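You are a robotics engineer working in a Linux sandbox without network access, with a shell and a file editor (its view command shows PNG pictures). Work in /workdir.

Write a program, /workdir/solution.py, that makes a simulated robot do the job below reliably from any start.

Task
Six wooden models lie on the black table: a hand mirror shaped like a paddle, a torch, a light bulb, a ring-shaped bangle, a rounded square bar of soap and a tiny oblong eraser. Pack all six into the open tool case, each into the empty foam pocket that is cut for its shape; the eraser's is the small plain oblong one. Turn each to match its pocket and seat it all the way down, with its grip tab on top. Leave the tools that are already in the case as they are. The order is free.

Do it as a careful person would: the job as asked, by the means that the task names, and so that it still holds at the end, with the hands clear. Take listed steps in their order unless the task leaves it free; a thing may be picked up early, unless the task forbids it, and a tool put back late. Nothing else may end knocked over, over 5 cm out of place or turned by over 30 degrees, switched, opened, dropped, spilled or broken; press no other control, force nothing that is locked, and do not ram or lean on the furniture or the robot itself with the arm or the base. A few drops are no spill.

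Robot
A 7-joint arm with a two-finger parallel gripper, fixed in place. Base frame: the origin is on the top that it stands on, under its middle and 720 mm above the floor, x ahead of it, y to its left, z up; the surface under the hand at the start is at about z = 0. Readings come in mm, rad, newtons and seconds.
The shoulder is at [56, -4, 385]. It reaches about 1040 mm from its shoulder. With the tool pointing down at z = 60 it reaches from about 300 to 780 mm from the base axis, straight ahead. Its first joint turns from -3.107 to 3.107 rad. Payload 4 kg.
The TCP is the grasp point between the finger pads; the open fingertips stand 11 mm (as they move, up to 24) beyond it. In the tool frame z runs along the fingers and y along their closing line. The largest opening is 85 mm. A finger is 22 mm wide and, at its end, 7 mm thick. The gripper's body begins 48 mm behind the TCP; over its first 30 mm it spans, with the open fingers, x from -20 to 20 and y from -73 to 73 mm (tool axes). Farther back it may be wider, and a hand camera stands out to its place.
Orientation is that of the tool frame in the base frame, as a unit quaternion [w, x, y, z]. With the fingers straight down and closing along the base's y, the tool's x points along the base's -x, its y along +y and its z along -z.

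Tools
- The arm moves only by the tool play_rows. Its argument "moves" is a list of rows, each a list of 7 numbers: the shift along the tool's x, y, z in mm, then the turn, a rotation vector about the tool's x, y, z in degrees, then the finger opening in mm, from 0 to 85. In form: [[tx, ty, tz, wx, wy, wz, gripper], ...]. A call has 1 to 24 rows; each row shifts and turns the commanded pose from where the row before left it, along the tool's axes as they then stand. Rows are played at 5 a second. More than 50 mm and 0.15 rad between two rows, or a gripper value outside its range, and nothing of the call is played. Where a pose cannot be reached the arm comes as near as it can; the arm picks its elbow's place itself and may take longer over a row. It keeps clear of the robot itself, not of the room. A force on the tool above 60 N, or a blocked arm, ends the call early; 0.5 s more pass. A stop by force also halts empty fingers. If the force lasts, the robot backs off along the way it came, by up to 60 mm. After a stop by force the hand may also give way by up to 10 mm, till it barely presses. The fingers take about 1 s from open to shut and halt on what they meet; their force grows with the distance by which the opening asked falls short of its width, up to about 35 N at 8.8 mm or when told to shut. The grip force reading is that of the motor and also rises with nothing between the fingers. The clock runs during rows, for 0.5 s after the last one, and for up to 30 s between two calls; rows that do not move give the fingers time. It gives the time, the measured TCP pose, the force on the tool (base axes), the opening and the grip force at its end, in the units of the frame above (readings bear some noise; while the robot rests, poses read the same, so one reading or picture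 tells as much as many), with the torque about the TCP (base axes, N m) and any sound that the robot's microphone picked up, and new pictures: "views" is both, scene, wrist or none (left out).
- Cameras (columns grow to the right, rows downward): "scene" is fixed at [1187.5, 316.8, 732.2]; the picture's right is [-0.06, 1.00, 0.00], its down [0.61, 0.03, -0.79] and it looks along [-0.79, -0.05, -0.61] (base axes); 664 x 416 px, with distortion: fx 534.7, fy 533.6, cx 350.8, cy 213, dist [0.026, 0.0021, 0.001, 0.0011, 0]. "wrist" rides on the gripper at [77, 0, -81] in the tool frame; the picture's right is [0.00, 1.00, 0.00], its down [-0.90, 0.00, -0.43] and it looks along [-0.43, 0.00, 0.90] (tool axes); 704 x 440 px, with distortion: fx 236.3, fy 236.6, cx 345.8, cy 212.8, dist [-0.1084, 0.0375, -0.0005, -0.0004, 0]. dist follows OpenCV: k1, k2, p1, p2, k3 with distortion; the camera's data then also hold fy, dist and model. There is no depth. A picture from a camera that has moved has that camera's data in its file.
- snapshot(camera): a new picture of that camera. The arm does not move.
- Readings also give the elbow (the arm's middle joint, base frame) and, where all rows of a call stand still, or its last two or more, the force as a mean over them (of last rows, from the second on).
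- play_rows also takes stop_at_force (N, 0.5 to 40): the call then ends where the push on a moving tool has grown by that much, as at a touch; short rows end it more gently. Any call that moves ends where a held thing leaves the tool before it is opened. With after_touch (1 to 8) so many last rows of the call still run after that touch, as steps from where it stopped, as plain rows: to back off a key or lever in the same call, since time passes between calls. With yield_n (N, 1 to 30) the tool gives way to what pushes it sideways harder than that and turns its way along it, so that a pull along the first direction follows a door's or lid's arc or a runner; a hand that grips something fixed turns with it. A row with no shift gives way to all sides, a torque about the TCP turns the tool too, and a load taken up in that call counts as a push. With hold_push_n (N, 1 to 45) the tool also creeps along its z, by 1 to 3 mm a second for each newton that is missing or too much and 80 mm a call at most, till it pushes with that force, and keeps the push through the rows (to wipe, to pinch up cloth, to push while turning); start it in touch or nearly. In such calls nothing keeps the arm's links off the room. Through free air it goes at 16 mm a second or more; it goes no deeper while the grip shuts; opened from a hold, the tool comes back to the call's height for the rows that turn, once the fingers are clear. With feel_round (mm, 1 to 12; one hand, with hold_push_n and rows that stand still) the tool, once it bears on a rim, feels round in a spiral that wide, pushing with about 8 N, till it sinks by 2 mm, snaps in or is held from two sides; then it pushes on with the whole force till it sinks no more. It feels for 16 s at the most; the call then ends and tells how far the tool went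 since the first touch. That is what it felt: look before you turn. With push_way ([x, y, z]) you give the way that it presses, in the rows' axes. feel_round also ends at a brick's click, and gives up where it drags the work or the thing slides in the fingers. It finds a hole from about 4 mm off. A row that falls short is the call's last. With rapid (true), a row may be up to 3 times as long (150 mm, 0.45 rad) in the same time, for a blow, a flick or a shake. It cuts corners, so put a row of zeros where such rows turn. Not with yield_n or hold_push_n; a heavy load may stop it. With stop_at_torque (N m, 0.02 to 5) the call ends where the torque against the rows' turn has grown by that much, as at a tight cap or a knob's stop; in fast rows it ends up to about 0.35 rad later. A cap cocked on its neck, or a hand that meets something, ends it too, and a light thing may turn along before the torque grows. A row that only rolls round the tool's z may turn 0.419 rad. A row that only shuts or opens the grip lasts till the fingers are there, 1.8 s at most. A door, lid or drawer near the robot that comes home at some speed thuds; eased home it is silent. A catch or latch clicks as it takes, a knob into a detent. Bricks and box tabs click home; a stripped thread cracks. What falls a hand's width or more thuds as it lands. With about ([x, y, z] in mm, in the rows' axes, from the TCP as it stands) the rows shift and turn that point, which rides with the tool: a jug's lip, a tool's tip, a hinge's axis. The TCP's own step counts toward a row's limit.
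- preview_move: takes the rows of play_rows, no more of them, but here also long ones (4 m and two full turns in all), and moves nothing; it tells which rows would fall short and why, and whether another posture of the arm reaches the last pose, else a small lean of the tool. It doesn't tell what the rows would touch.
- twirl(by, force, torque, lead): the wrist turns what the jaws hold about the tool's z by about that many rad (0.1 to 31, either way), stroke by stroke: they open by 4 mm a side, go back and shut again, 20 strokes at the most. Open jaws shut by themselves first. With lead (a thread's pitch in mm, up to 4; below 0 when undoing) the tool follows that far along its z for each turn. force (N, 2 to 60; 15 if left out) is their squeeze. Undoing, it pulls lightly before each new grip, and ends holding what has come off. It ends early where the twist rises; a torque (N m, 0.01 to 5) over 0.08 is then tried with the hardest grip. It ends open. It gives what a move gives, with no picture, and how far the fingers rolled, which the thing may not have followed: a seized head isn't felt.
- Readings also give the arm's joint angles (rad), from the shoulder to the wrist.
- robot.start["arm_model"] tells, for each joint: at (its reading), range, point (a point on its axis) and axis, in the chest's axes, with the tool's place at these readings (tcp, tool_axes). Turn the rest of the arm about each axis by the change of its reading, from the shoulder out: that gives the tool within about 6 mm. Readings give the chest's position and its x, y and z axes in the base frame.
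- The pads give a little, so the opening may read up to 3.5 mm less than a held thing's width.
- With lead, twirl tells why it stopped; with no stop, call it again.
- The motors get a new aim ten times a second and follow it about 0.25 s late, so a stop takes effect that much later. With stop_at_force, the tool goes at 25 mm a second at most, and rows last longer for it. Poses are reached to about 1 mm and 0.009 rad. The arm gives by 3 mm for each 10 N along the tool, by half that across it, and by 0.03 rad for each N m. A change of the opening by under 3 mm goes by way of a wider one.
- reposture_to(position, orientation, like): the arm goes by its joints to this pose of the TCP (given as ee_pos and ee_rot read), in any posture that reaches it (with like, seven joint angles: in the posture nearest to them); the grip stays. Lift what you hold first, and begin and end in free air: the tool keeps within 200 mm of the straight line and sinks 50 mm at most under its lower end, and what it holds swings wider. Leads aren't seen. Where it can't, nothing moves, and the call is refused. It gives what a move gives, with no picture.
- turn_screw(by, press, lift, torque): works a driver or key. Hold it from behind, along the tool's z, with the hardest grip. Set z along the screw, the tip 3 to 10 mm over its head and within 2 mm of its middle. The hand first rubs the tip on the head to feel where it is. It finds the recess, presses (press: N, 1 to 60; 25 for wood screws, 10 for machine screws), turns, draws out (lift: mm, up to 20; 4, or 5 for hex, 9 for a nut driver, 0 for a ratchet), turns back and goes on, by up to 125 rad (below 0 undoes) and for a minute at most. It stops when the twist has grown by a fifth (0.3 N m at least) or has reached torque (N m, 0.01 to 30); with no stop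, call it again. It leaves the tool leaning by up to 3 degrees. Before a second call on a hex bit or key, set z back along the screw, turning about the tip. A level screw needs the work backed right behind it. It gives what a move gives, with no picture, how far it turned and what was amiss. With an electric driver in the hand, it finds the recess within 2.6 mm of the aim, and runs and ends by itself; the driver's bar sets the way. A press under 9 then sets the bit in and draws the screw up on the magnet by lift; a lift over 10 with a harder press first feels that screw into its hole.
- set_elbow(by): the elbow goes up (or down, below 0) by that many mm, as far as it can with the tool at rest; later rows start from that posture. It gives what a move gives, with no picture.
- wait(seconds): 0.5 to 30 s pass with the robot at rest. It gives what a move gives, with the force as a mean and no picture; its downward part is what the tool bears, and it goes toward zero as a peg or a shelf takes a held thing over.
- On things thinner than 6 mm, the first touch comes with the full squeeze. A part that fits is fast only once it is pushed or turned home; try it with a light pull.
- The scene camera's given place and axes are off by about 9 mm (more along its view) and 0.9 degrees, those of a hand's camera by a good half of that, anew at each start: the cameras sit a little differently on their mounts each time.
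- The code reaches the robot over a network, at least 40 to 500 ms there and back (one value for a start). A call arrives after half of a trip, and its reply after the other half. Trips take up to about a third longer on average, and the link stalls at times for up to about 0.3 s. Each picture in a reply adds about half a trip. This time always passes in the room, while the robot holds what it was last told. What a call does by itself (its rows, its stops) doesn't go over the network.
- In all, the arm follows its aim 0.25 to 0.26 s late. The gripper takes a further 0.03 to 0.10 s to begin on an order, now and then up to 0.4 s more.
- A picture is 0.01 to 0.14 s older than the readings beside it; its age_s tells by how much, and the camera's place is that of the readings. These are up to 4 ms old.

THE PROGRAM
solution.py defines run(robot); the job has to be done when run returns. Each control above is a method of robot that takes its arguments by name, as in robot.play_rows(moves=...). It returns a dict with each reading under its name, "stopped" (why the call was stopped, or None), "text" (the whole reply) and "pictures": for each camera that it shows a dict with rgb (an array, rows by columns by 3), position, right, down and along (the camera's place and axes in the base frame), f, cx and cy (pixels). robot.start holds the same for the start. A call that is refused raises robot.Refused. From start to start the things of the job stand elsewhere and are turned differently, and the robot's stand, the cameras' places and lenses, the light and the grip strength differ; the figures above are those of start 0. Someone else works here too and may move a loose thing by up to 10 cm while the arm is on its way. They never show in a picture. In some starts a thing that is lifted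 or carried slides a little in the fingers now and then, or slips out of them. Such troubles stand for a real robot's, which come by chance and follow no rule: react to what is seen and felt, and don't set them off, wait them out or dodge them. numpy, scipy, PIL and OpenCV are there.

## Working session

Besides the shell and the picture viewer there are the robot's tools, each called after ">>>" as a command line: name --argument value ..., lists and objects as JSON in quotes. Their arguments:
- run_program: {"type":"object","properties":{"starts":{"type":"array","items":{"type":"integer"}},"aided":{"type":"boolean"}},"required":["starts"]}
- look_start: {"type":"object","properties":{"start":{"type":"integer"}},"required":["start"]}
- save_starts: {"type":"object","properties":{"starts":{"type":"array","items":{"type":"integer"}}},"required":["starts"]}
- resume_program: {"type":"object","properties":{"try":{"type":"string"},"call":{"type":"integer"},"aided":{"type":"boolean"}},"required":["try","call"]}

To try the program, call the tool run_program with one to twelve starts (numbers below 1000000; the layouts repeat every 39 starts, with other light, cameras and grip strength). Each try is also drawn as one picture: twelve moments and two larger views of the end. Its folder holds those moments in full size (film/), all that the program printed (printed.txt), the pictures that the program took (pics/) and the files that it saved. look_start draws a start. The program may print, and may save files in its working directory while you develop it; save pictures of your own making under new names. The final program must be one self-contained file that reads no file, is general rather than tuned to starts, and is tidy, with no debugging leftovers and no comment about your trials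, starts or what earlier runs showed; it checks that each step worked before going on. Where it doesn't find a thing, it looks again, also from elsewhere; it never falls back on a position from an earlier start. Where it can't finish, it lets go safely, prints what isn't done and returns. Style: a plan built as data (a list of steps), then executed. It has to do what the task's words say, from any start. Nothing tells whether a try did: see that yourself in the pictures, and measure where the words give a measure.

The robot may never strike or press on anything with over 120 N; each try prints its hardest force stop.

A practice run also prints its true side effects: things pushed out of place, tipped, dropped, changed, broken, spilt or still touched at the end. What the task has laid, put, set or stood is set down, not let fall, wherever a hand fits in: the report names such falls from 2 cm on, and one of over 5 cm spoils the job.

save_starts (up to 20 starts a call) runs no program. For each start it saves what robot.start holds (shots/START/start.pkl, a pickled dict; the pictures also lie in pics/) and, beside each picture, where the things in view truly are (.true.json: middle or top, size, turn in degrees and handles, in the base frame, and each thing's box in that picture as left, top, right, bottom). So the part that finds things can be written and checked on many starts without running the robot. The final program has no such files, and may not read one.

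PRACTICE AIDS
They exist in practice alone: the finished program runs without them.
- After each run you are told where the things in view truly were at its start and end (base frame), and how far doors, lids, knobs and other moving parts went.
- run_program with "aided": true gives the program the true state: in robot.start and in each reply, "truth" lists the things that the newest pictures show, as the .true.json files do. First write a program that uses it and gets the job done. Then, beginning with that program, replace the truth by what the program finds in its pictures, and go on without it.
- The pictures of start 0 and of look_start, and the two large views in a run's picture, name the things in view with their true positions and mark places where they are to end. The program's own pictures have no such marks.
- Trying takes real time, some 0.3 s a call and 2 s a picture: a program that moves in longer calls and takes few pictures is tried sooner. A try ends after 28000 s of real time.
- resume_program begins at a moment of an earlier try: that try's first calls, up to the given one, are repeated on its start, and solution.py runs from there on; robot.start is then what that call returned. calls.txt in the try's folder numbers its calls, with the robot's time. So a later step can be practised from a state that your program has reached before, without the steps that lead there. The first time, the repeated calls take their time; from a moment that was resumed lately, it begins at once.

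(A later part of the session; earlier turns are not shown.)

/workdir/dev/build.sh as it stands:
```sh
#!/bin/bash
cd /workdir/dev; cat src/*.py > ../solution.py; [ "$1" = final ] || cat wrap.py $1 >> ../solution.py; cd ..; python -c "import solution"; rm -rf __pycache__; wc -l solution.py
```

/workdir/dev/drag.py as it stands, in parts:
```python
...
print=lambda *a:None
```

```bash
cd /workdir/dev; cat src/d_arm.py; cat wrap.py
```

```text
# ------------------------------------------------------------------------ kinematics and room

STAND = ((-135, -150, -50), (108, 210, 88))
POST = ((-80, 155, 0), (-80, 155, 1500), 38)
COLUMN = ((60, 0, 0), (60, 0, 385), 60)

# The workplace, in the case's frame.
TABLE = ((-650, -300), (400, 990))
CASE_BODY = ((-330, -236, 48), (354, 272, 222))
CASE_BOXES = [
    ((-330, -236, 48), (354, 272, FOAM_TOP)),
    ((-330, 254, 48), (354, 272, 222)),         # walls
    ((-330, -236, 48), (-314, 272, 222)),
    ((340, -236, 48), (354, 272, 222)),
    ((-330, -400, 215), (354, -236, 780)),      # lid
    ((-192, 265, 130), (-142, 284, 215)),       # latches
    ((168, 265, 130), (218, 284, 215)),
    ((-335, -236, -50), (-290, 275, 50)),       # trestles
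    ((314, -236, -50), (359, 275, 50)),
    ((-140, 76, 200), (-80, 88, 231)),          # tabs of the packed tools
    ((-199, -74, 200), (-187, -14, 234)),
    ((-92, 149, 200), (-36, 161, 233)),
    ((193, -88, 200), (205, -26, 234)),
    ((241, -18, 200), (253, 38, 234)),
    ((400, -190, -50), (750, 845, 338)),        # shelf beyond the case
    ((440, -190, 338), (750, 845, 520)),        # things on the shelf
    ((-380, 975, -50), (750, 1000, 520)),       # glass screen
]
CASE_STAYS = [((x, -27, 215), (x, -275, 410), 12) for x in (-311, 336)]

# Gripper body, camera and wrist as balls (x, y, z, radius) in the tool's frame, with 4 mm to spare.
HAND_BALLS = np.array(
    [(0, y, -62, 25) for y in (-50, -25, 0, 25, 50)] + [(0, -50, -42, 25), (0, 50, -42, 25)]
    + [(0, 0, -95, 44), (0, 0, -125, 48), (0, 0, -160, 50), (0, 0, -195, 50), (0, 0, -230, 52),
       (0, 0, -265, 56), (-45, 0, -88, 32), (-45, 0, -112, 32), (85, 0, -98, 28),
       (58, 0, -120, 22), (60, -28, -160, 29), (60, 28, -160, 29), (60, 0, -160, 29)], float)


@dataclass
class Load:
    """A model in the fingers."""
    shape: Shape
    hold: np.ndarray            # the tool's pose in the model's frame, as last seen
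    settled: np.ndarray = None  # the same when it was gripped or last slid

    @property
    def points(self):
        return apply(inverse(self.hold), self.shape.cloud)


def hand_balls(gap, load=None):
    """The whole hand as balls, with the points of what it holds."""
    tip = fingertip(gap)
    finger = np.array([(x, gap / 2 + 4, tip - back, 4) for x in (-7, 7) for back in (4, 18, 32)]
                      + [(0, gap / 2 + 16, tip - 48, 18), (0, min(gap / 2 + 16, 50), -42, 25)])
    held = [np.pad(load.points, ((0, 0), (0, 1)))] if load else []
    return np.vstack([HAND_BALLS, finger, finger * (1, -1, 1, 1), *held])


class Room:
    """Where the case and the models are, and how far points lie from all that must not be hit."""

    def __init__(self, case, models=(), doubt=0):
        self.case, self.models = case, dict(models)
        self.doubt = doubt      # how far the case may be from where it is thought to be

    @property
    def table(self):
        """The case's frame, set level on the table."""
        return flat_pose(*self.case[:2, 3], yaw_of(self.case))

    def without(self, *shapes):
        return Room(self.case, {shape: frame for shape, frame in self.models.items() if shape not in shapes})

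    def move_case(self, case):
        """Gives the case a new pose; what lies in it goes along."""
        motion, self.case = case @ inverse(self.case), case
        self.models.update({shape: motion @ frame for shape, frame in self.models.items() if frame[2, 3] > 100})

    def from_things(self, points):
        local = apply(inverse(self.case), points)
        return np.min([box_distance(points, *STAND), rod_distance(points, *POST)]
                      + [box_distance(local, *box) - self.doubt for box in CASE_BOXES]
                      + [rod_distance(local, *rod) - self.doubt for rod in CASE_STAYS]
                      + [shape.distance(apply(inverse(frame), points)) for shape, frame in self.models.items()],
                      axis=0)

    def from_edges(self, points):
        """How far points lie inside the table's open edges."""
        local = apply(inverse(self.table), points)
        return np.minimum(local[..., 0] - TABLE[0][0], TABLE[1][1] - local[..., 1])

    def clearance(self, tools, balls):
        """For each tool pose, the least distance of the balls from the things, table and column."""
        points = carry(tools, balls[:, :3])
        distances = np.min([self.from_things(points), points[..., 2], rod_distance(points, *COLUMN)], axis=0)
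        return (distances - balls[:, 3]).min(1)

    def hides(self, eye, points):
        """Which points are hidden from an eye: on the table by the case or stand, in a pocket by the foam."""
        behind = False
        for frame, box in ((np.eye(4), STAND), (inverse(self.case), CASE_BODY)):
            origin, ends = apply(frame, eye), apply(frame, points)
            rays = ends - origin + 1e-9
            crossings = [(np.array(corner) - origin) / rays for corner in box]
            enters, leaves = np.minimum(*crossings).max(-1), np.maximum(*crossings).min(-1)
            behind = behind | (enters < leaves) & (enters < 1) & (leaves > 0)
        on_foam = origin + rays * (FOAM_TOP - origin[..., 2:]) / rays[..., 2:]
        cells = np.clip(np.round(on_foam) + 300, 0, 599).astype(int)
        sunk = (ends[..., 2] < FOAM_TOP - 2) & (pocket_map()[cells[..., 1], cells[..., 0]] == 0)
        return behind & ((box_distance(ends, *CASE_BODY) > 0) | sunk)

    def level_under(self, point):
        """The height of the foam or of the table, whichever lies under a point."""
        x, y, _ = apply(inverse(self.case), point)
        in_case = point[2] > 100 and box_distance(np.array([x, y, 100]), *CASE_BODY) < 0
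        return apply(self.case, (x, y, FOAM_TOP))[2] if in_case else 0

    def is_seated(self, shape):
        """Whether a model was last seen all the way down in its pocket, tab on top."""
        if shape not in self.models:
            return False
        frame = inverse(self.case) @ self.models[shape]
        spine = [*(shape.corners[[shape.corners[:, 0].argmin(), shape.corners[:, 0].argmax()]] * (1, 0, 1)),
                 shape.tab[:3, 3]]
        points = shape.corners if shape.axle is None else spine
        sunk = np.abs(apply(frame, points) - apply(shape.seat, points))[:, 2].max() < 6.5
        placed = any(np.less(difference(frame, seat), (15, 0.26)).all() for seat in shape.seats)
        return sunk and placed and tilt_of(frame) < 0.15

    def is_covered(self, shape):
        """Whether a stray model lies over this model's pocket."""
        rim = apply(self.case, foam_edges([pocket_outline(shape)], None)[0] + (0, 0, 5))
        return any(other.distance(apply(inverse(frame), rim)).min() < 0 for other, frame in self.models.items()
                   if other is not shape and not self.is_seated(other))


@cache
def pocket_map():
    """The six pockets, at one cell a mm, with the case's origin in the middle."""
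    cells = np.zeros((600, 600), np.uint8)
    for shape in SHAPES:
        fill(cells, pocket_outline(shape) + 300)
    return cells


def axis_turns(axis, angles):
    cross = np.cross(np.eye(3), axis)
    angles = np.asarray(angles)[:, None, None]
    return np.eye(3) + np.sin(angles) * cross + (1 - np.cos(angles)) * (cross @ cross)


class Kinematics:
    """The arm's geometry; every method works on many postures at once."""

    SWIVELS = (0, 0.35, -0.35, 0.7, -0.7, 1.1, -1.1)
    LINK_RADII = np.array([60, 52, 52, 60, 72, 58, 48, 48, 54, 62])
    POST_ROOM = np.array([118, 95, 95, 95, 95, 95])     # that the robot keeps between forearm and post

    def __init__(self, start):
        model = start["arm_model"]
        chest = pose(start["chest position"], np.array(start["chest axes"]).T)
        self.zero = np.array(model["at"])
        self.low, self.high = np.array(model["range"]).T
        self.low[3] = max(self.low[3], 0.2)     # an arm that is stretched out follows rows badly
        self.points = apply(chest, model["point"])
        self.axes = unit(np.array(model["axis"]) @ chest[:3, :3].T)
        self.tool = chest @ pose(model["tcp"], np.array(model["tool_axes"]).T)
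        tools, points, _ = self.forward(np.zeros((1, 7)))
        self.upright = tools[0, :3, :3]
        self.shoulder = np.array([*points[0, 0, :2], points[0, 1, 2]])
        self.upper, self.fore, self.hand = np.diff([*points[0, 1::2, 2], tools[0, 2, 3]])

    def forward(self, joints):
        """Tool poses, and a point on each joint's axis with that axis."""
        turn, shift = np.tile(np.eye(3), (len(joints), 1, 1)), np.zeros((len(joints), 3))
        points, axes = [], []
        for point, axis, angles in zip(self.points, self.axes, (joints - self.zero).T):
            points.append(shift + turn @ point)
            axes.append(turn @ axis)
            turn = turn @ axis_turns(axis, angles)
            shift = points[-1] - turn @ point
        frames = np.tile(np.eye(4), (len(joints), 1, 1))
        frames[:, :3, :3], frames[:, :3, 3] = turn, shift
        return frames @ self.tool, np.stack(points, 1), np.stack(axes, 1)

    def follow(self, joints, targets, rounds=6):
        """The nearby postures that reach the targets, and whether they do."""
        for count in range(rounds + 1):
            tools, points, axes = self.forward(joints)
            twist = 0.5 * np.cross(tools[:, :3, :3], targets[..., :3, :3], axis=-2).sum(-1)
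            error = np.hstack([targets[..., :3, 3] - tools[:, :3, 3], 300 * twist])
            if count == rounds:
                return joints, length(error) < 1
            rates = np.concatenate([np.cross(axes, tools[:, None, :3, 3] - points), 300 * axes], 2)
            gram = rates.transpose(0, 2, 1) @ rates + 25 * np.eye(6)
            step = (rates @ np.linalg.solve(gram, error[..., None]))[..., 0]
            joints = joints + step / np.maximum(1, np.abs(step).max(1, keepdims=True) / 0.5)

    def postures(self, targets):
        """Elbow-up postures for the targets, and the index of the target that each reaches."""
        index = np.repeat(np.arange(len(targets)), 2 * len(self.SWIVELS))
        q3, flip = np.tile(list(itertools.product(self.SWIVELS, (1, -1))), (len(targets), 1)).T
        goals = np.asarray(targets)[index]
        wrist = goals[:, :3, 3] - self.hand * goals[:, :3, 2] - self.shoulder
        bend = (length(wrist) ** 2 - self.upper ** 2 - self.fore ** 2) / (2 * self.upper * self.fore)
        q4 = np.arccos(np.clip(bend, -1, 1))
        ahead, aside = self.fore * np.sin(q4) * np.array([np.cos(q3), -np.sin(q3)])
        reach = np.sqrt(np.maximum(length(wrist[:, :2]) ** 2 - aside ** 2, 1))
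        q2 = np.arctan2(reach, wrist[:, 2]) - np.arctan2(ahead, self.upper + self.fore * np.cos(q4))
        q1 = np.arctan2(wrist[:, 1], wrist[:, 0]) - np.arctan2(aside, reach)
        _, y, z = np.eye(3)
        forearm = axis_turns(z, q1) @ axis_turns(y, q2) @ axis_turns(z, -q3) @ axis_turns(y, q4)
        rest = forearm.transpose(0, 2, 1) @ goals[:, :3, :3] @ self.upright.T
        q5 = -np.arctan2(flip * rest[:, 1, 2], flip * rest[:, 0, 2])
        q6 = flip * np.arccos(np.clip(rest[:, 2, 2], -1, 1))
        q7 = -np.arctan2(flip * rest[:, 2, 1], -flip * rest[:, 2, 0])
        joints = np.stack([q1, q2, q3, q4, q5, q6, q7], 1)
        near = (bend < 1) & (self.slack(joints) > -0.05)
        joints, good = self.follow(joints[near], goals[near], 4)
        good &= self.slack(joints) > 0.03
        return joints[good], index[near][good]

    def slack(self, joints):
        """How far the nearest joint is from its end."""
        return np.minimum(joints - self.low, self.high - joints).min(-1)

    def strain(self, joints):
        """A cost that grows near the joints' ends, near singular postures and with a swung elbow."""
        room = np.minimum(joints - self.low, self.high - joints)
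        return (8 * (np.maximum(0.5 - room, 0) ** 2).sum(1) + 0.3 * joints[:, 2] ** 2
                + 8 * np.maximum(0.4 - np.abs(joints[:, 5]), 0) ** 2)

    def link_clearance(self, joints, room):
        """The least distance of the upper arm, forearm and wrist from the room."""
        _, points, _ = self.forward(joints)
        shares = np.linspace(0.2, 1, 5)[:, None]
        links = np.concatenate([points[:, [a]] + shares * (points[:, [a + 2]] - points[:, [a]])
                                for a in (1, 3)], 1)
        clearance = (np.minimum(room.from_things(links), links[..., 2]) - self.LINK_RADII).min(1)
        return np.minimum(clearance, (rod_distance(links[:, 4:], *POST) - self.POST_ROOM).min(1))



# ======================================================================= development wrapper
import pickle as _pickle, time as _time, traceback as _tb
_NAMES={'mirror':'wooden hand mirror','torch':'wooden torch','soap':'wooden soap bar','eraser':'wooden eraser','bulb':'wooden light bulb','bangle':'wooden bangle'}
_MID={'mirror':18,'torch':29,'soap':19.5,'eraser':15.5,'bulb':38,'bangle':16}
_LOG=[];_TXT=[]
def _note(*a): _TXT.append(f'[{len(_LOG)-1}] '+' '.join(map(str,a)))
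def _r(v,n=1): return np.round(np.asarray(v,float),n).tolist()
def _err(A,B):
    D=inverse(B)@A;return _r(np.r_[D[:3,3],np.degrees(turn_vector(D))])
def _truth(name):
    for _,_,r in _LOG[::-1]:
        if r.get('pictures'):
            return next((x for x in r.get('truth') or [] if x['name']==name),None)
def _vs(shape,F):
    t=_truth(_NAMES[shape.name]);c=apply(F,(0,0,_MID[shape.name]))
    if not t: return f'at {_r(c,0)} yaw {np.degrees(yaw_of(F)):.0f} tilt {np.degrees(tilt_of(F)):.1f}'
    return f"est-true {_r(c-t['centre'])} yaw {(np.degrees(yaw_of(F))-t['yaw']+45)%90-45:.1f} tilt {np.degrees(tilt_of(F)):.1f}/{t['tilt']} true {t['centre']} z {t['foot_top_z']}"
class _Rec:
    def __init__(s,robot): s._r=robot;s.start=robot.start;s.Refused=robot.Refused;s._keep('start',{},robot.start)
    def _keep(s,n,k,r):
        r=dict(r);r['pictures']={c:{**{a:b for a,b in p.items() if a!='rgb'},'png':cv2.imencode('.png',np.asarray(p['rgb']))[1]} for c,p in (r.get('pictures') or {}).items()}
        _LOG.append((n,k,r))
    def __getattr__(s,n):
        def f(**k):
            try: r=getattr(s._r,n)(**k)
            except s.Refused as e:
                _LOG.append((n,k,{'refused':str(e)}));_note('REFUSED',n,e);raise
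            s._keep(n,k,r)
            for l in r['text'].split('\n'):
                if 'sound' in l or 'heard' in l: _note('SOUND',l)
            if r.get('stopped'): _note('stopped',n,'touch' if 'as much as was asked' in r['stopped'] else r['stopped'],'F',r.get('wrist_force'),'gap',r.get('finger_gap'))
            if n=='reposture_to' and np.abs(np.subtract(r['joint angles'],k['like'])).max()>.15: _note('QERR',_r(np.subtract(r['joint angles'],k['like']),2))
            return r
        return f
def _spy(name,after=None):
    g=getattr(Job,name)
    def f(job,*a,**k):
        t=_time.process_time()
        try: out=g(job,*a,**k)
        except Setback as e: _note('SETBACK',name,e);raise
        except Exception: _note('BUG',_tb.format_exc());print('BUG',_tb.format_exc()[-400:]);raise
        if name not in('lift','release'): _note(name,a[0].name if a and isinstance(a[0],Shape) else '',f"t={job.arm.reading['time_s']:.0f} cpu={_time.process_time()-t:.1f}",after(job,*a) if after else '')
        return out
    f.__name__=name;setattr(Job,name,f);return f
def _case(job):
    t=_truth('mirror pocket')
    return (_err(job.room.case,flat_pose(*t['top'][:2],np.radians(t['yaw']))@flat_pose(6,96.8,0)) if t else _err(job.room.case,np.eye(4))),'mount',_err(job.arm.camera.mount,job.arm.given_mount)
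def _model(job,sh): return _vs(sh,job.room.models[sh]) if sh in job.room.models else None
def _grip(job,sh):
    t=job.transfer;g=t.grip;h=inverse(sh.tab)@g.hold
    return f"w={g.width:.0f} lean={np.degrees(np.arcsin(h[2,0])):.0f} twist={difference(g.hold,g.reach)[1]:.1f} esc={_r(t.escape[-1],0)} goal={_r(t.goal[:3,3],0)} tilt={np.degrees(tilt_of(t.goal)):.0f} ready={_r(t.ready)} hover={_r(t.hover)}"
_SP={'spot_case':_case,'measure_case':_case,'survey_table':lambda j:[s.name for s in j.missing()],'inspect':_model,'choose_grip':_grip,'approach':_model,
 'grasp':lambda j,s:(j.arm.gap,j.arm.reading['finger_force'],j.arm.reading['wrist_force']),
 'measure_load':lambda j:(_err(inverse(j.load.hold)@j.transfer.grip.hold@pose((0,0,16)),pose((0,0,16))),_vs(j.load.shape,j.arm.tool@inverse(j.load.hold)),j.arm.gap,_HELD[0]),
 'align':lambda j,s:(_case(j)[0],round(float(_LAST[0]),2)),'lower':lambda j,*s:(_err(j.arm.tool@inverse(j.load.hold),j.room.case@j.transfer.goal),j.arm.reading['wrist_force']),
 'confirm':lambda j,s:(_model(j,s),'seat',_err(j.room.models[s],j.room.case@j.transfer.goal),round(float(_LAST[0]),2)),'recover':None,'review':None,'lift':None,'release':None,'search':None}
_NEW={n:_spy(n,a) for n,a in _SP.items() if hasattr(Job,n)}
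for _t in globals().get('PLAN',[]): _t.steps[:]=[_NEW.get(s.__name__,s) for s in _t.steps]
_LAST=[0];_refine=refine
def refine(*a,**k):
    f=_refine(*a,**k);_LAST[0]=f.score;return f
_HELD=[0];_fit_held=fit_held_model
def fit_held_model(*a):
    f,s=_fit_held(*a);_HELD[0]=f'{f.score:.2f}/{f.seen:.1f}'+' SLID'*s;return f,s
_run=run
def run(robot):
    try: _run(_Rec(robot))
    except Exception: _note(_tb.format_exc());print(_tb.format_exc()[-600:])
    finally:
        _pickle.dump(_LOG,open('log.pkl','wb'));open('notes.txt','w').write('\n'.join(_TXT)+'\n')
```

```bash
cd /workdir/dev; cat src/c_vision.py
```

```text
# ------------------------------------------------------------------------------------ vision

GOOD_FIT = 0.55                 # the score from which a fit is believed
SURE_FIT = 0.72                 # the score from which no better one is looked for
SLIDING = (8, 8, 0.5, 0.003, 0.003, 0.2)    # how far a pose may be off, along and about x, y and z
ANY_WAY = (6, 6, 6, 0.2, 0.2, 0.2)
UPRIGHT, TIPPED, ASKEW = range(3)           # how a model may lie: on its base, on any face, on other things


def tool_pose(reading):
    return pose(reading["ee_pos"], Rotation.from_quat(np.roll(reading["ee_rot"], -1)).as_matrix())


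def picture_pose(picture):
    axes = np.column_stack([picture["right"], picture["down"], picture["along"]])
    return pose(picture["position"], Rotation.from_matrix(axes).as_matrix())


def sample(image, pixels):
    """Interpolated values at a 2-D array of pixel places."""
    return cv2.remap(image, pixels.astype(np.float32), None, cv2.INTER_LINEAR,
                     borderMode=cv2.BORDER_REPLICATE)


def disc(radius):
    return cv2.getStructuringElement(cv2.MORPH_ELLIPSE, (2 * radius + 1,) * 2)


def fill(image, outline, value=1):
    cv2.fillPoly(image, [np.round(np.reshape(outline, (-1, 2)) * 16).astype(np.int32)], value, shift=4)


def hull(points):
    """Indices of the convex hull, anticlockwise as a picture shows it."""
    return cv2.convexHull(np.float32(points), clockwise=True, returnPoints=False)[:, 0]


def ramp(values, low, high):
    return np.clip((values - low) / (high - low), 0, 1)


def fingertip(gap):
    """How far the fingertips stand beyond the TCP."""
    return np.interp(gap, (0, 20, 40, 60, 85), (24, 23.7, 22, 18.6, 11))


def hand_parts(gap):
    """The parts of the hand that its own camera sees, in the tool's frame."""
    tip, inner = fingertip(gap), gap / 2
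    link = np.vstack([block((-14, inner, tip - 56), (14, inner + 27, tip - 49)),
                      block((-18, 0, -80), (18, 64, -66))])
    finger = [block((-11, inner, tip - 41), (11, inner + 8, tip)),
              block((-13, inner, tip - 52), (13, inner + 15, tip - 40)), link]
    return finger + [part * (1, -1, 1) for part in finger] + [block((-22, -30, -90), (22, 30, -47))]


@dataclass
class Camera:
    """What is learnt about a camera: where it sits on its carrier, and its colour cast."""
    mount: np.ndarray
    blue_gain: float = 1.03


class View:
    """One picture, and the pose of what carries its camera."""

    def __init__(self, picture, camera, carrier, gap=None):
        self.rgb = np.asarray(picture["rgb"], np.float32)
        self.camera, self.carrier, self.gap = camera, carrier, gap
        self.focal = np.array([picture["f"], picture.get("fy", picture["f"])])
        self.centre = np.array([picture["cx"], picture["cy"]])
        self.lens = picture.get("dist", np.zeros(5))
        self.develop()

    @property
    def eye(self):
        return self.carrier @ self.camera.mount

    def develop(self):
        """Works out the maps of wood, of what may be wood, of shade and of what the hand leaves free."""
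        red, blue = self.rgb[..., 0], self.rgb[..., 2]
        warm = ramp(red - self.camera.blue_gain * blue, 5, 40)
        # Overexposed wood is as white as glare, but it ends sharply where glare fades out.
        crisp = ramp(cv2.morphologyEx(red, cv2.MORPH_GRADIENT, disc(2)), 120, 165)
        pale = ramp(red, 90, 250) * cv2.GaussianBlur(cv2.dilate(crisp, disc(3)), (0, 0), 1.5)
        self.wood = np.dstack([warm, np.maximum(warm, pale)]).astype(np.float32)
        self.solid = np.maximum(warm, ramp(red, 170, 230)).astype(np.float32)
        self.shade = -2.5 * np.log(cv2.GaussianBlur(blue + self.rgb[..., 1], (0, 0), 0.6) + 30)
        self.free = np.pad(np.ones_like(red, bool)[5:-5, 5:-5], 5)
        if self.gap is not None:
            self.free &= ~self.cover(hand_parts(self.gap), self.carrier)

    def cover(self, parts, frame):
        """The pixels that convex parts take up, with a small border."""
        covered = np.zeros(self.rgb.shape[:2], np.uint8)
        for part in parts:
            local = apply(inverse(self.eye) @ frame, part)
            if local[:, 2].min() > 5:
                fill(covered, self.pixels(along_outline(local[hull(local[:, :2] / local[:, 2:])], 3)[0]))
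        return cv2.dilate(covered, disc(4)) > 0

    def cover_foam(self, outlines, room):
        """The pixels that outlines on the foam take up."""
        covered = np.zeros(self.free.shape, np.uint8)
        for outline in outlines if self.eye[2, 3] > FOAM_TOP else ():
            local = apply(inverse(self.eye) @ room.case, along_outline(prism(outline, FOAM_TOP), 5)[0])
            if local[:, 2].max() > 5:
                fill(covered, self.pixels(local[local[:, 2] > 5]))
        return covered

    def clear_of(self, room):
        """The same view without the room's wooden things, and with what outshines the foam taken for wood."""
        view = copy(self)
        view.free = self.free & (cv2.dilate(self.cover_foam(PACKED_TOOLS, room), disc(4)) == 0)
        for shape, frame in room.models.items():
            view.free &= ~self.cover(shape.parts, frame)
        foam, red = self.cover_foam([FOAM], room) > 0, self.rgb[..., 0]
        if (foam & view.free).any():
            bright = foam * ramp(red, min(np.median(red[foam & view.free]) + 30, 200), 250)
            view.wood = np.float32(np.dstack([self.wood, np.maximum(self.wood[..., 0], bright)]))
        return view

    def pixels(self, local):
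        """Pixel places of points in the camera's frame."""
        flat = local[..., :2] / np.maximum(local[..., 2:], 1)
        flat = flat / np.maximum(length(flat) / 2.2, 1)[..., None]
        x, y = flat[..., 0], flat[..., 1]
        k1, k2, p1, p2, k3 = self.lens
        r = x * x + y * y
        scale = 1 + r * (k1 + r * (k2 + r * k3)) + 2 * (p1 * y + p2 * x)
        return np.stack([x * scale + p2 * r, y * scale + p1 * r], -1) * self.focal + self.centre

    def project(self, points):
        return self.pixels(apply(inverse(self.eye), points))

    def shows(self, points, room=None):
        """Which points are in the picture, and hidden by neither the hand nor the room."""
        local = apply(inverse(self.eye), points)
        limit = np.array(self.free.shape[::-1]) - 1
        place = np.clip(np.round(self.pixels(local)), 0, limit).astype(int)
        seen = (self.free[place[..., 1], place[..., 0]] > 0) & (local[..., 2] > 20)
        return seen & ~room.hides(self.eye[:3, 3], points) if room else seen


def along_outline(corners, step, drawn=None):
    """Evenly spaced points on a closed outline, with its direction at each."""
    sides = np.roll(corners, -1, 0) - corners
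    spans = length(sides if drawn is None else np.roll(drawn, -1, 0) - drawn) + 1e-9
    ends = np.cumsum(spans)
    places = np.arange(step / 2, ends[-1], step)
    side = np.searchsorted(ends, places)
    share = 1 - (ends[side] - places) / spans[side]
    return corners[side] + share[:, None] * sides[side], unit(sides[side])


def foam_edges(outlines, layer):
    rims = [along_outline(prism(outline, FOAM_TOP - 1), 5) for outline in outlines]
    return (*map(np.vstack, zip(*rims)), layer)


def shape_edges(shape, view, frame):
    """Points on the silhouette of the model's body, on that of its tab, and round the tab's shaded faces."""
    eye = apply(inverse(frame), view.eye[:3, 3])
    to_eye = inverse(view.eye) @ frame

    def drawn(points):
        local = apply(to_eye, points)
        return np.clip(local[:, :2] / np.maximum(local[:, 2:], 10), -2.5, 2.5) * view.focal

    extent = drawn(shape.corners)
    origin, size = extent.min(0) - 4, np.ptp(extent, axis=0) + 9
    step = max(1.5, size.max() / 50)
    mask, rims = np.zeros(size[::-1].astype(int), np.uint8), []
    for part in shape.parts:
        flat = drawn(part)
        rim = hull(flat)
        fill(mask, flat[rim] - origin)
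        rims.append(along_outline(part[rim], step, flat[rim]))
    points, directions = map(np.vstack, zip(*rims))
    flat = drawn(points)
    beyond = flat + 1.8 * unit(drawn(points + 0.1 * directions) - flat)[:, ::-1] * (-1, 1) - origin
    column, row = np.clip(np.round(beyond), 0, size - 1).astype(int).T
    outer, on_tab = mask[row, column] == 0, np.arange(len(points))[::-1] < len(rims[-1][0])
    edges = [(points[which], directions[which], "wood") for which in (outer & ~on_tab, outer & on_tab)]
    foot, top = shape.parts[-1][[(0, 4, 6, 2) * 2, (1, 5, 7, 3) * 2], :]
    faces = [np.float32(drawn([foot[k], foot[k + 1], top[k + 1], top[k]])) for k in range(4)]
    facing = [-cv2.contourArea(face, oriented=True) > 1.1 * cv2.arcLength(face, True) for face in faces]
    if any(facing) and apply(inverse(shape.tab), eye)[2] > -shape.tab_size[2]:
        first = next(k for k in range(4) if facing[k] and not facing[k - 1])
        run = slice(first, first + sum(facing) + 1)
        rim = np.vstack([foot[run], top[run][::-1]])
        edges.append((*along_outline(rim, step, drawn(rim)), "shade"))
    return edges


def find_edges(view, frame, edges, reach, room):
    """Looks across each expected edge for the step in the picture.

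    Returns the visible points, their normals, the places found and each step's strength.
    """
    found = []
    for points, directions, layer in edges:
        seen = view.shows(apply(frame, points), room)
        if not seen.any():
            continue
        points, directions = points[seen], directions[seen]
        pixels = view.project(apply(frame, points))
        normals = unit(view.project(apply(frame, points + 0.1 * directions)) - pixels)[:, ::-1] * (-1, 1)
        offsets = np.arange(-reach - 2, reach + 2.1, 0.5)
        profile = sample(getattr(view, layer), pixels[:, None] + offsets[:, None] * normals[:, None])
        steps = profile[:, :-6] + profile[:, 1:-5] - profile[:, 5:-1] - profile[:, 6:]
        steps = np.atleast_3d(steps).max(2) / 2
        offsets = offsets[3:-3]
        best = 1 + np.argmax((np.tanh(steps) * (1 - 0.4 * (offsets / reach) ** 2))[:, 1:-1], 1)
        before, peak, after = (steps[np.arange(len(best)), best + k] for k in (-1, 0, 1))
        fine = np.clip(0.25 * (after - before) / np.maximum(2 * peak - before - after, 1e-3), -0.5, 0.5)
        places = pixels + (offsets[best] + fine)[:, None] * normals
        found.append((points, normals, places, ramp(peak, 0.12, 0.45)))
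    return [np.concatenate(column) for column in zip(*found)]


@dataclass
class Fit:
    frame: np.ndarray
    score: float                # share of the expected edges that the pictures bear out
    seen: float                 # share of the expected edges that are in view
    count: int                  # number of points that were compared


def judge(views, edges_of, frame, room=None):
    support, expected = [np.zeros(0)], 0
    for view in views:
        edges = edges_of(view, frame)
        expected += sum(len(points) for points, _, _ in edges)
        found = find_edges(view, frame, edges, 3, room)
        if found:
            points, _, places, strength = found
            miss = length(view.project(apply(frame, points)) - places)
            slack = 0.8 + 0.6 * view.focal[0] / length(apply(frame, points) - view.eye[:3, 3])
            support.append(strength * np.exp(-0.5 * (miss / slack) ** 2))
    support = np.concatenate(support)
    count = max(len(support), 15)
    return Fit(frame, support.sum() / count, len(support) / max(expected, 1), count)


def judge_tab(shape, views, frame, room):
    return judge(views, lambda view, frame: shape_edges(shape, view, frame)[1:], frame, room)


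def refine(views, edges_of, frame, spread, reaches, axes=None, room=None, mount_spread=()):
    """Moves a frame till its edges meet those in the pictures.

    spread tells how far it may be off, along and about the given axes. With a mount_spread,
    the camera's mount is corrected as well.
    """
    axes = frame if axes is None else axes
    local, camera = inverse(axes) @ frame, views[0].camera
    mount, scales = camera.mount, np.array([*spread, *mount_spread], float)

    def unpack(values):
        values = values * scales
        return (axes @ pose(values[:3], values[3:6]) @ local,
                mount @ pose(values[6:9], values[9:]) if mount_spread else mount)

    def misses(values, matches):
        placed, mounted = unpack(values)
        return np.concatenate([
            ((view.pixels(apply(inverse(view.carrier @ mounted) @ placed, points)) - places) * normals).sum(1)
            for view, (points, normals, places, _) in matches])

    values, identity = np.zeros(len(scales)), np.eye(len(scales))
    for reach in reaches:
        matches = [(view, found) for view in views
                   if (found := find_edges(view, frame, edges_of(view, frame), reach, room))]
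        if not matches:
            break
        strength = np.concatenate([found[3] for _, found in matches])
        miss = misses(values, matches)
        rates = np.column_stack([(misses(values + 1e-3 * way, matches) - miss) / 1e-3 for way in identity])
        step = np.zeros(len(scales))
        for softness in (1.0, 0.5, 0.25, 0.25):
            weights = 0.5 * strength / (1 + ((miss + rates @ step) / (softness * reach)) ** 2)
            weighted = rates.T * weights
            step = -np.linalg.solve(weighted @ rates + identity, weighted @ miss + values)
        values = values + step
        frame, camera.mount = unpack(values)
    return judge(views, edges_of, frame, room)


def grid(low, high, cell, height):
    x, y = np.meshgrid(np.arange(low[0], high[0], cell), np.arange(low[1], high[1], cell))
    return np.stack([x, y, np.full(x.shape, height)], -1)


def spot_case(view, around, radius, turns, cell):
    """The case's rough pose from its white rim and the tools in it, and how well these match."""
    low, high = FOAM.min(0) - 12, FOAM.max(0) + 12
    light = np.full(grid(low, high, cell, 0).shape[:2], 230, np.float32)
    wood = np.zeros_like(light)
    fill(light, (FOAM - low) / cell, 125)
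    for outline in OTHER_POCKETS + [pocket_outline(shape) for shape in SHAPES]:
        fill(light, (outline - low) / cell, 85)
    for outline in PACKED_TOOLS:
        fill(light, (outline - low) / cell, 220)
        fill(wood, (outline - low) / cell, 1)
    ground, matches = grid(low - radius, high + radius, cell, FOAM_TOP), []
    red = np.ascontiguousarray(view.rgb[..., 0])
    warmth = ramp(red - view.rgb[..., 2], 12, 45)
    for turn in turns:
        frame = around @ flat_pose(0, 0, turn)
        points = apply(frame, ground)
        pixels, seen = view.project(points), view.shows(points)
        match = sum(cv2.matchTemplate(np.where(seen, sample(image, pixels), blank).astype(np.float32),
                                      cv2.GaussianBlur(template, (0, 0), 1), cv2.TM_CCOEFF_NORMED)
                    for image, template, blank in ((red, light, 120), (warmth, wood, 0.1)))
        _, score, _, place = cv2.minMaxLoc(match / 2)
        matches.append((frame @ flat_pose(*(np.array(place) * cell - radius), 0), score))
    return max(matches, key=lambda match: match[1])


def fit_case(views, case, spread, reaches, empty, mount_spread=()):
    """Fits the rims of the empty pockets; for a rough fit, also the foam's own rim and the tools."""
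    edges = [foam_edges([*OTHER_POCKETS, *map(pocket_outline, empty)], "shade")]
    if reaches[0] > 6:
        edges += [foam_edges([FOAM], "shade"), foam_edges(PACKED_TOOLS, "wood")]
    return refine(views, lambda view, frame: edges, case, spread, reaches, mount_spread=mount_spread)


def fit_model(shape, views, frame, room, spread=None):
    """Fits a model that lies still; unless a spread is given, it stays true to the table."""
    axes = pose(apply(frame, shape.centre))
    if spread is None and frame[2, 3] > 100:
        spread = ANY_WAY
    elif spread is None and shape.axle is not None:
        axle = frame @ shape.axle
        across = unit(np.cross((0, 0, 1), axle[:3, 0]))
        axes = pose(axle[:3, 3], np.column_stack([axle[:3, 0], across, np.cross(axle[:3, 0], across)]))
        spread = (8, 8, 1.5, 0.3, 0.03, 0.2)
    elif spread is None:
        spread = (8, 8, 2, 0.15, 0.15, 0.2) if tilt_of(frame) > 0.15 else SLIDING
    fit = refine(views, partial(shape_edges, shape), frame, spread, (8, 6, 4, 3, 2), axes, room)
    return replace(fit, frame=shape.at_rest(fit.frame))


def fit_held_model(shape, view, frame, room):
    """Fits a model in the fingers, and tells whether it has plainly slid or swung between the pads."""
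    def silhouette(view, frame):
        return shape_edges(shape, view, frame)[:2]

    closing = view.carrier[:3, 1]
    level = unit(np.cross(closing, (0, 0, -1)))
    pads = pose(apply(view.carrier, (0, 0, 16)), np.column_stack([level, closing, np.cross(level, closing)]))
    still = refine([view], silhouette, frame, (0.4, 0.5, 0.4, 0.004, 0.004, 0.01), (4, 3, 3), pads, room)
    options = [(max(still.score, GOOD_FIT), still)]
    for slide, swing in itertools.product((2, 6, 10), (0, 0.12, -0.12, 0.35, -0.35)) if still.score < 0.92 else ():
        axes = pads @ pose((0, 0, slide), (0, swing, 0))
        spread = (0.4, 0.5, 2.5, 0.005, 0.06 if swing else 0.004, 0.01)
        fit = refine([view], silhouette, axes @ inverse(pads) @ frame, spread, (8, 6, 4, 3, 3), axes, room)
        doubt = 0.04 + 2 / fit.count + 0.07 * bool(swing)
        options.append((fit.score * np.sqrt(min(fit.count / still.count, 1)) - doubt, fit))
    best = max(options, key=lambda option: option[0])[1]
    return best, best is not still


def wood_patches(views, room, level):
    """Middle and radius of each patch on the table or foam that all views show as wood."""
    ground = (apply(room.case, grid(FOAM.min(0) + 8, FOAM.max(0) - 8, 3, FOAM_TOP + 7)) if level
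              else apply(room.table, grid(*TABLE, 3, 7)))
    wood, seen = np.uint8(room.without(*SHAPES).from_things(ground) > 3), False
    for view in views:
        eye = view.eye[:3, 3]
        shown = view.shows(ground, room) & (length(ground - eye) < 2.4 * (eye[2] - level))
        wood &= ~shown | (sample(view.solid, view.project(ground)) > 0.5)
        seen = seen | shown
    count, labels = cv2.connectedComponents(cv2.morphologyEx(wood & seen, cv2.MORPH_CLOSE, disc(2)))
    patches = [np.float32(ground[labels == label][:, :2]) for label in range(1, count)]
    circles = [cv2.minEnclosingCircle(points) for points in patches if len(points) > 30]
    return [(np.array([*middle, room.level_under((*middle, level))]), radius) for middle, radius in circles]


def match_shadows(shape, views, room, middle, radius, stances):
    """Poses near a patch, each with how well the model's shadow from each eye matches the wood."""
    cell = max(1.5, shape.radius / 45)
    half, slide = cell * round((shape.radius + 55) / cell), cell * round(min(0.8 * radius + 6, 130) / cell)
    ground = middle + grid([-half - slide] * 2, [half + slide] * 2, cell, 0)
    maps = [np.float32(view.shows(ground, room) * (sample(view.solid, view.project(ground)) - 0.5))
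            for view in views]
    for stance, yaw in itertools.product(stances, np.radians(np.arange(0, 360, 7.5 if shape.radius > 80 else 15))):
        frame, match = pose(middle, (0, 0, yaw)) @ stance, 0
        for view, wood in zip(views, maps):
            eye, shadow = view.eye[:3, 3], np.zeros([round(2 * half / cell)] * 2, np.uint8)
            for part in shape.parts:
                rays = apply(frame, part) - eye
                flat = (eye - middle + rays * (middle[2] - eye[2]) / rays[:, 2:])[:, :2]
                fill(shadow, (flat[hull(flat)] + half) / cell)
            border = cv2.dilate(shadow, disc(4)) - shadow
            template = np.float32(shadow / max(shadow.sum(), 1) - border / max(border.sum(), 1))
            match = match + cv2.matchTemplate(wood, template, cv2.TM_CCORR) / len(views)
        _, score, _, place = cv2.minMaxLoc(match)
        yield score, shifted(frame, (*(np.array(place) * cell - slide), 0))


def guess_poses(shape, views, room, middle, radius, lie):
    """The few poses near a patch that are worth fitting."""
    stances = shape.rests[:1] if lie == UPRIGHT else shape.rests
    if lie == ASKEW:
        slope = min(0.45, 22 / shape.radius)
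        turns = [pose(turn=turn) for turn in prism([(0, 0), *arc(0, 0, slope, 0, 300, 6)], 0)]
        stances = [raised(shape.on_table((turn @ rest)[:3, :3]), height) for rest in stances for turn in turns
                   for height in ((12, 0, -16, -32) if middle[2] else (4,)) if -height < shape.radius - 20]
    guesses = sorted(match_shadows(shape, views, room, middle, radius, stances), key=lambda guess: -guess[0])
    guesses = [frame for match, frame in guesses if match > max(0.35, guesses[0][0] - 0.15)]
    count = 30 if lie == ASKEW else 6
    return guesses[:count] + [frame for frame in guesses[count:] if tilt_of(frame) < 0.1][:2]


def roll_to_tab(shape, views, frame, room):
    """Rolls a round model till the most of its tab is borne out."""
    rolled = [frame @ shape.axle @ pose(turn=(roll, 0, 0)) @ inverse(shape.axle)
              for roll in np.radians(np.arange(0, 360, 3))]
    fits = [judge_tab(shape, views, frame, room) for frame in rolled]
    return max(fits, key=lambda fit: (fit.score - 0.25) * fit.count).frame


def fits_on_patch(shape, views, room, middle, radius, lie):
    """The ways in which a model may make up a patch of wood, their scores cut where they are in doubt."""
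    def fitted(frame):
        fit = fit_model(shape, views, frame, room, ANY_WAY if lie == ASKEW else None)
        return replace(fit, score=fit.score - 0.06 * (lie == ASKEW) - max(0.45 - fit.seen, 0))

    guesses = guess_poses(shape, views[:2], room, middle, radius, lie)
    if shape in room.models and length(room.models[shape][:3, 3] - middle) < 80 and (middle[2] or lie == ASKEW):
        guesses.append(room.models[shape])
    fits = sorted(map(fitted, guesses), key=lambda fit: -fit.score)
    if shape.axle is not None:
        fits = [fitted(roll_to_tab(shape, views, fit.frame, room)) for fit in fits[:1] if fit.score > 0.42]
    return [fit for fit in fits if fit.score > GOOD_FIT]


def find_models(shapes, views, room, level, worst_lie):
    """The poses of those of the models that the views show on the table or the foam."""
    views = [view.clear_of(room.without(*shapes)) for view in views]
    patches, ranking, found = [], [], {}
    for middle, radius in wood_patches(views, room, level):
        around = middle + prism(arc(0, 0, 0.7 * radius, count=9), 7)
        near = [view for view in views if view.shows(around, room).mean() > 0.5]
        patches.append((sorted(near, key=lambda view: length(view.eye[:3, 3] - middle))[:3], middle, radius))
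    for shape in shapes:
        for lie in range(worst_lie + 1):
            fits = [(fit, judge_tab(shape, near, fit.frame, room)) for near, middle, radius in patches
                    if near and radius > 0.4 * shape.radius
                    for fit in fits_on_patch(shape, near, room, middle, radius, lie)]
            ranking += [(fit.score + 0.3 * tab.score + 0.05 * (tilt_of(fit.frame) < 0.15), shape, fit.frame)
                        for fit, tab in fits]
            if any(fit.score > SURE_FIT for fit, _ in fits):
                break
    for _, shape, frame in sorted(ranking, key=lambda entry: -entry[0]):
        if shape not in found and all(other.distance(apply(inverse(place) @ frame, shape.centre)) > 0
                                      for other, place in found.items()):
            found[shape] = frame
    return found
```

```bash
cd /workdir/dev; cp -r src old/src6; ./build.sh; python - <<'E'
print([ (n,n%39) for n in range(1950,1980)])
E
```

```text
1946 solution.py
[(1950, 0), (1951, 1), (1952, 2), (1953, 3), (1954, 4), (1955, 5), (1956, 6), (1957, 7), (1958, 8), (1959, 9), (1960, 10), (1961, 11), (1962, 12), (1963, 13), (1964, 14), (1965, 15), (1966, 16), (1967, 17), (1968, 18), (1969, 19), (1970, 20), (1971, 21), (1972, 22), (1973, 23), (1974, 24), (1975, 25), (1976, 26), (1977, 27), (1978, 28), (1979, 29)]
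```

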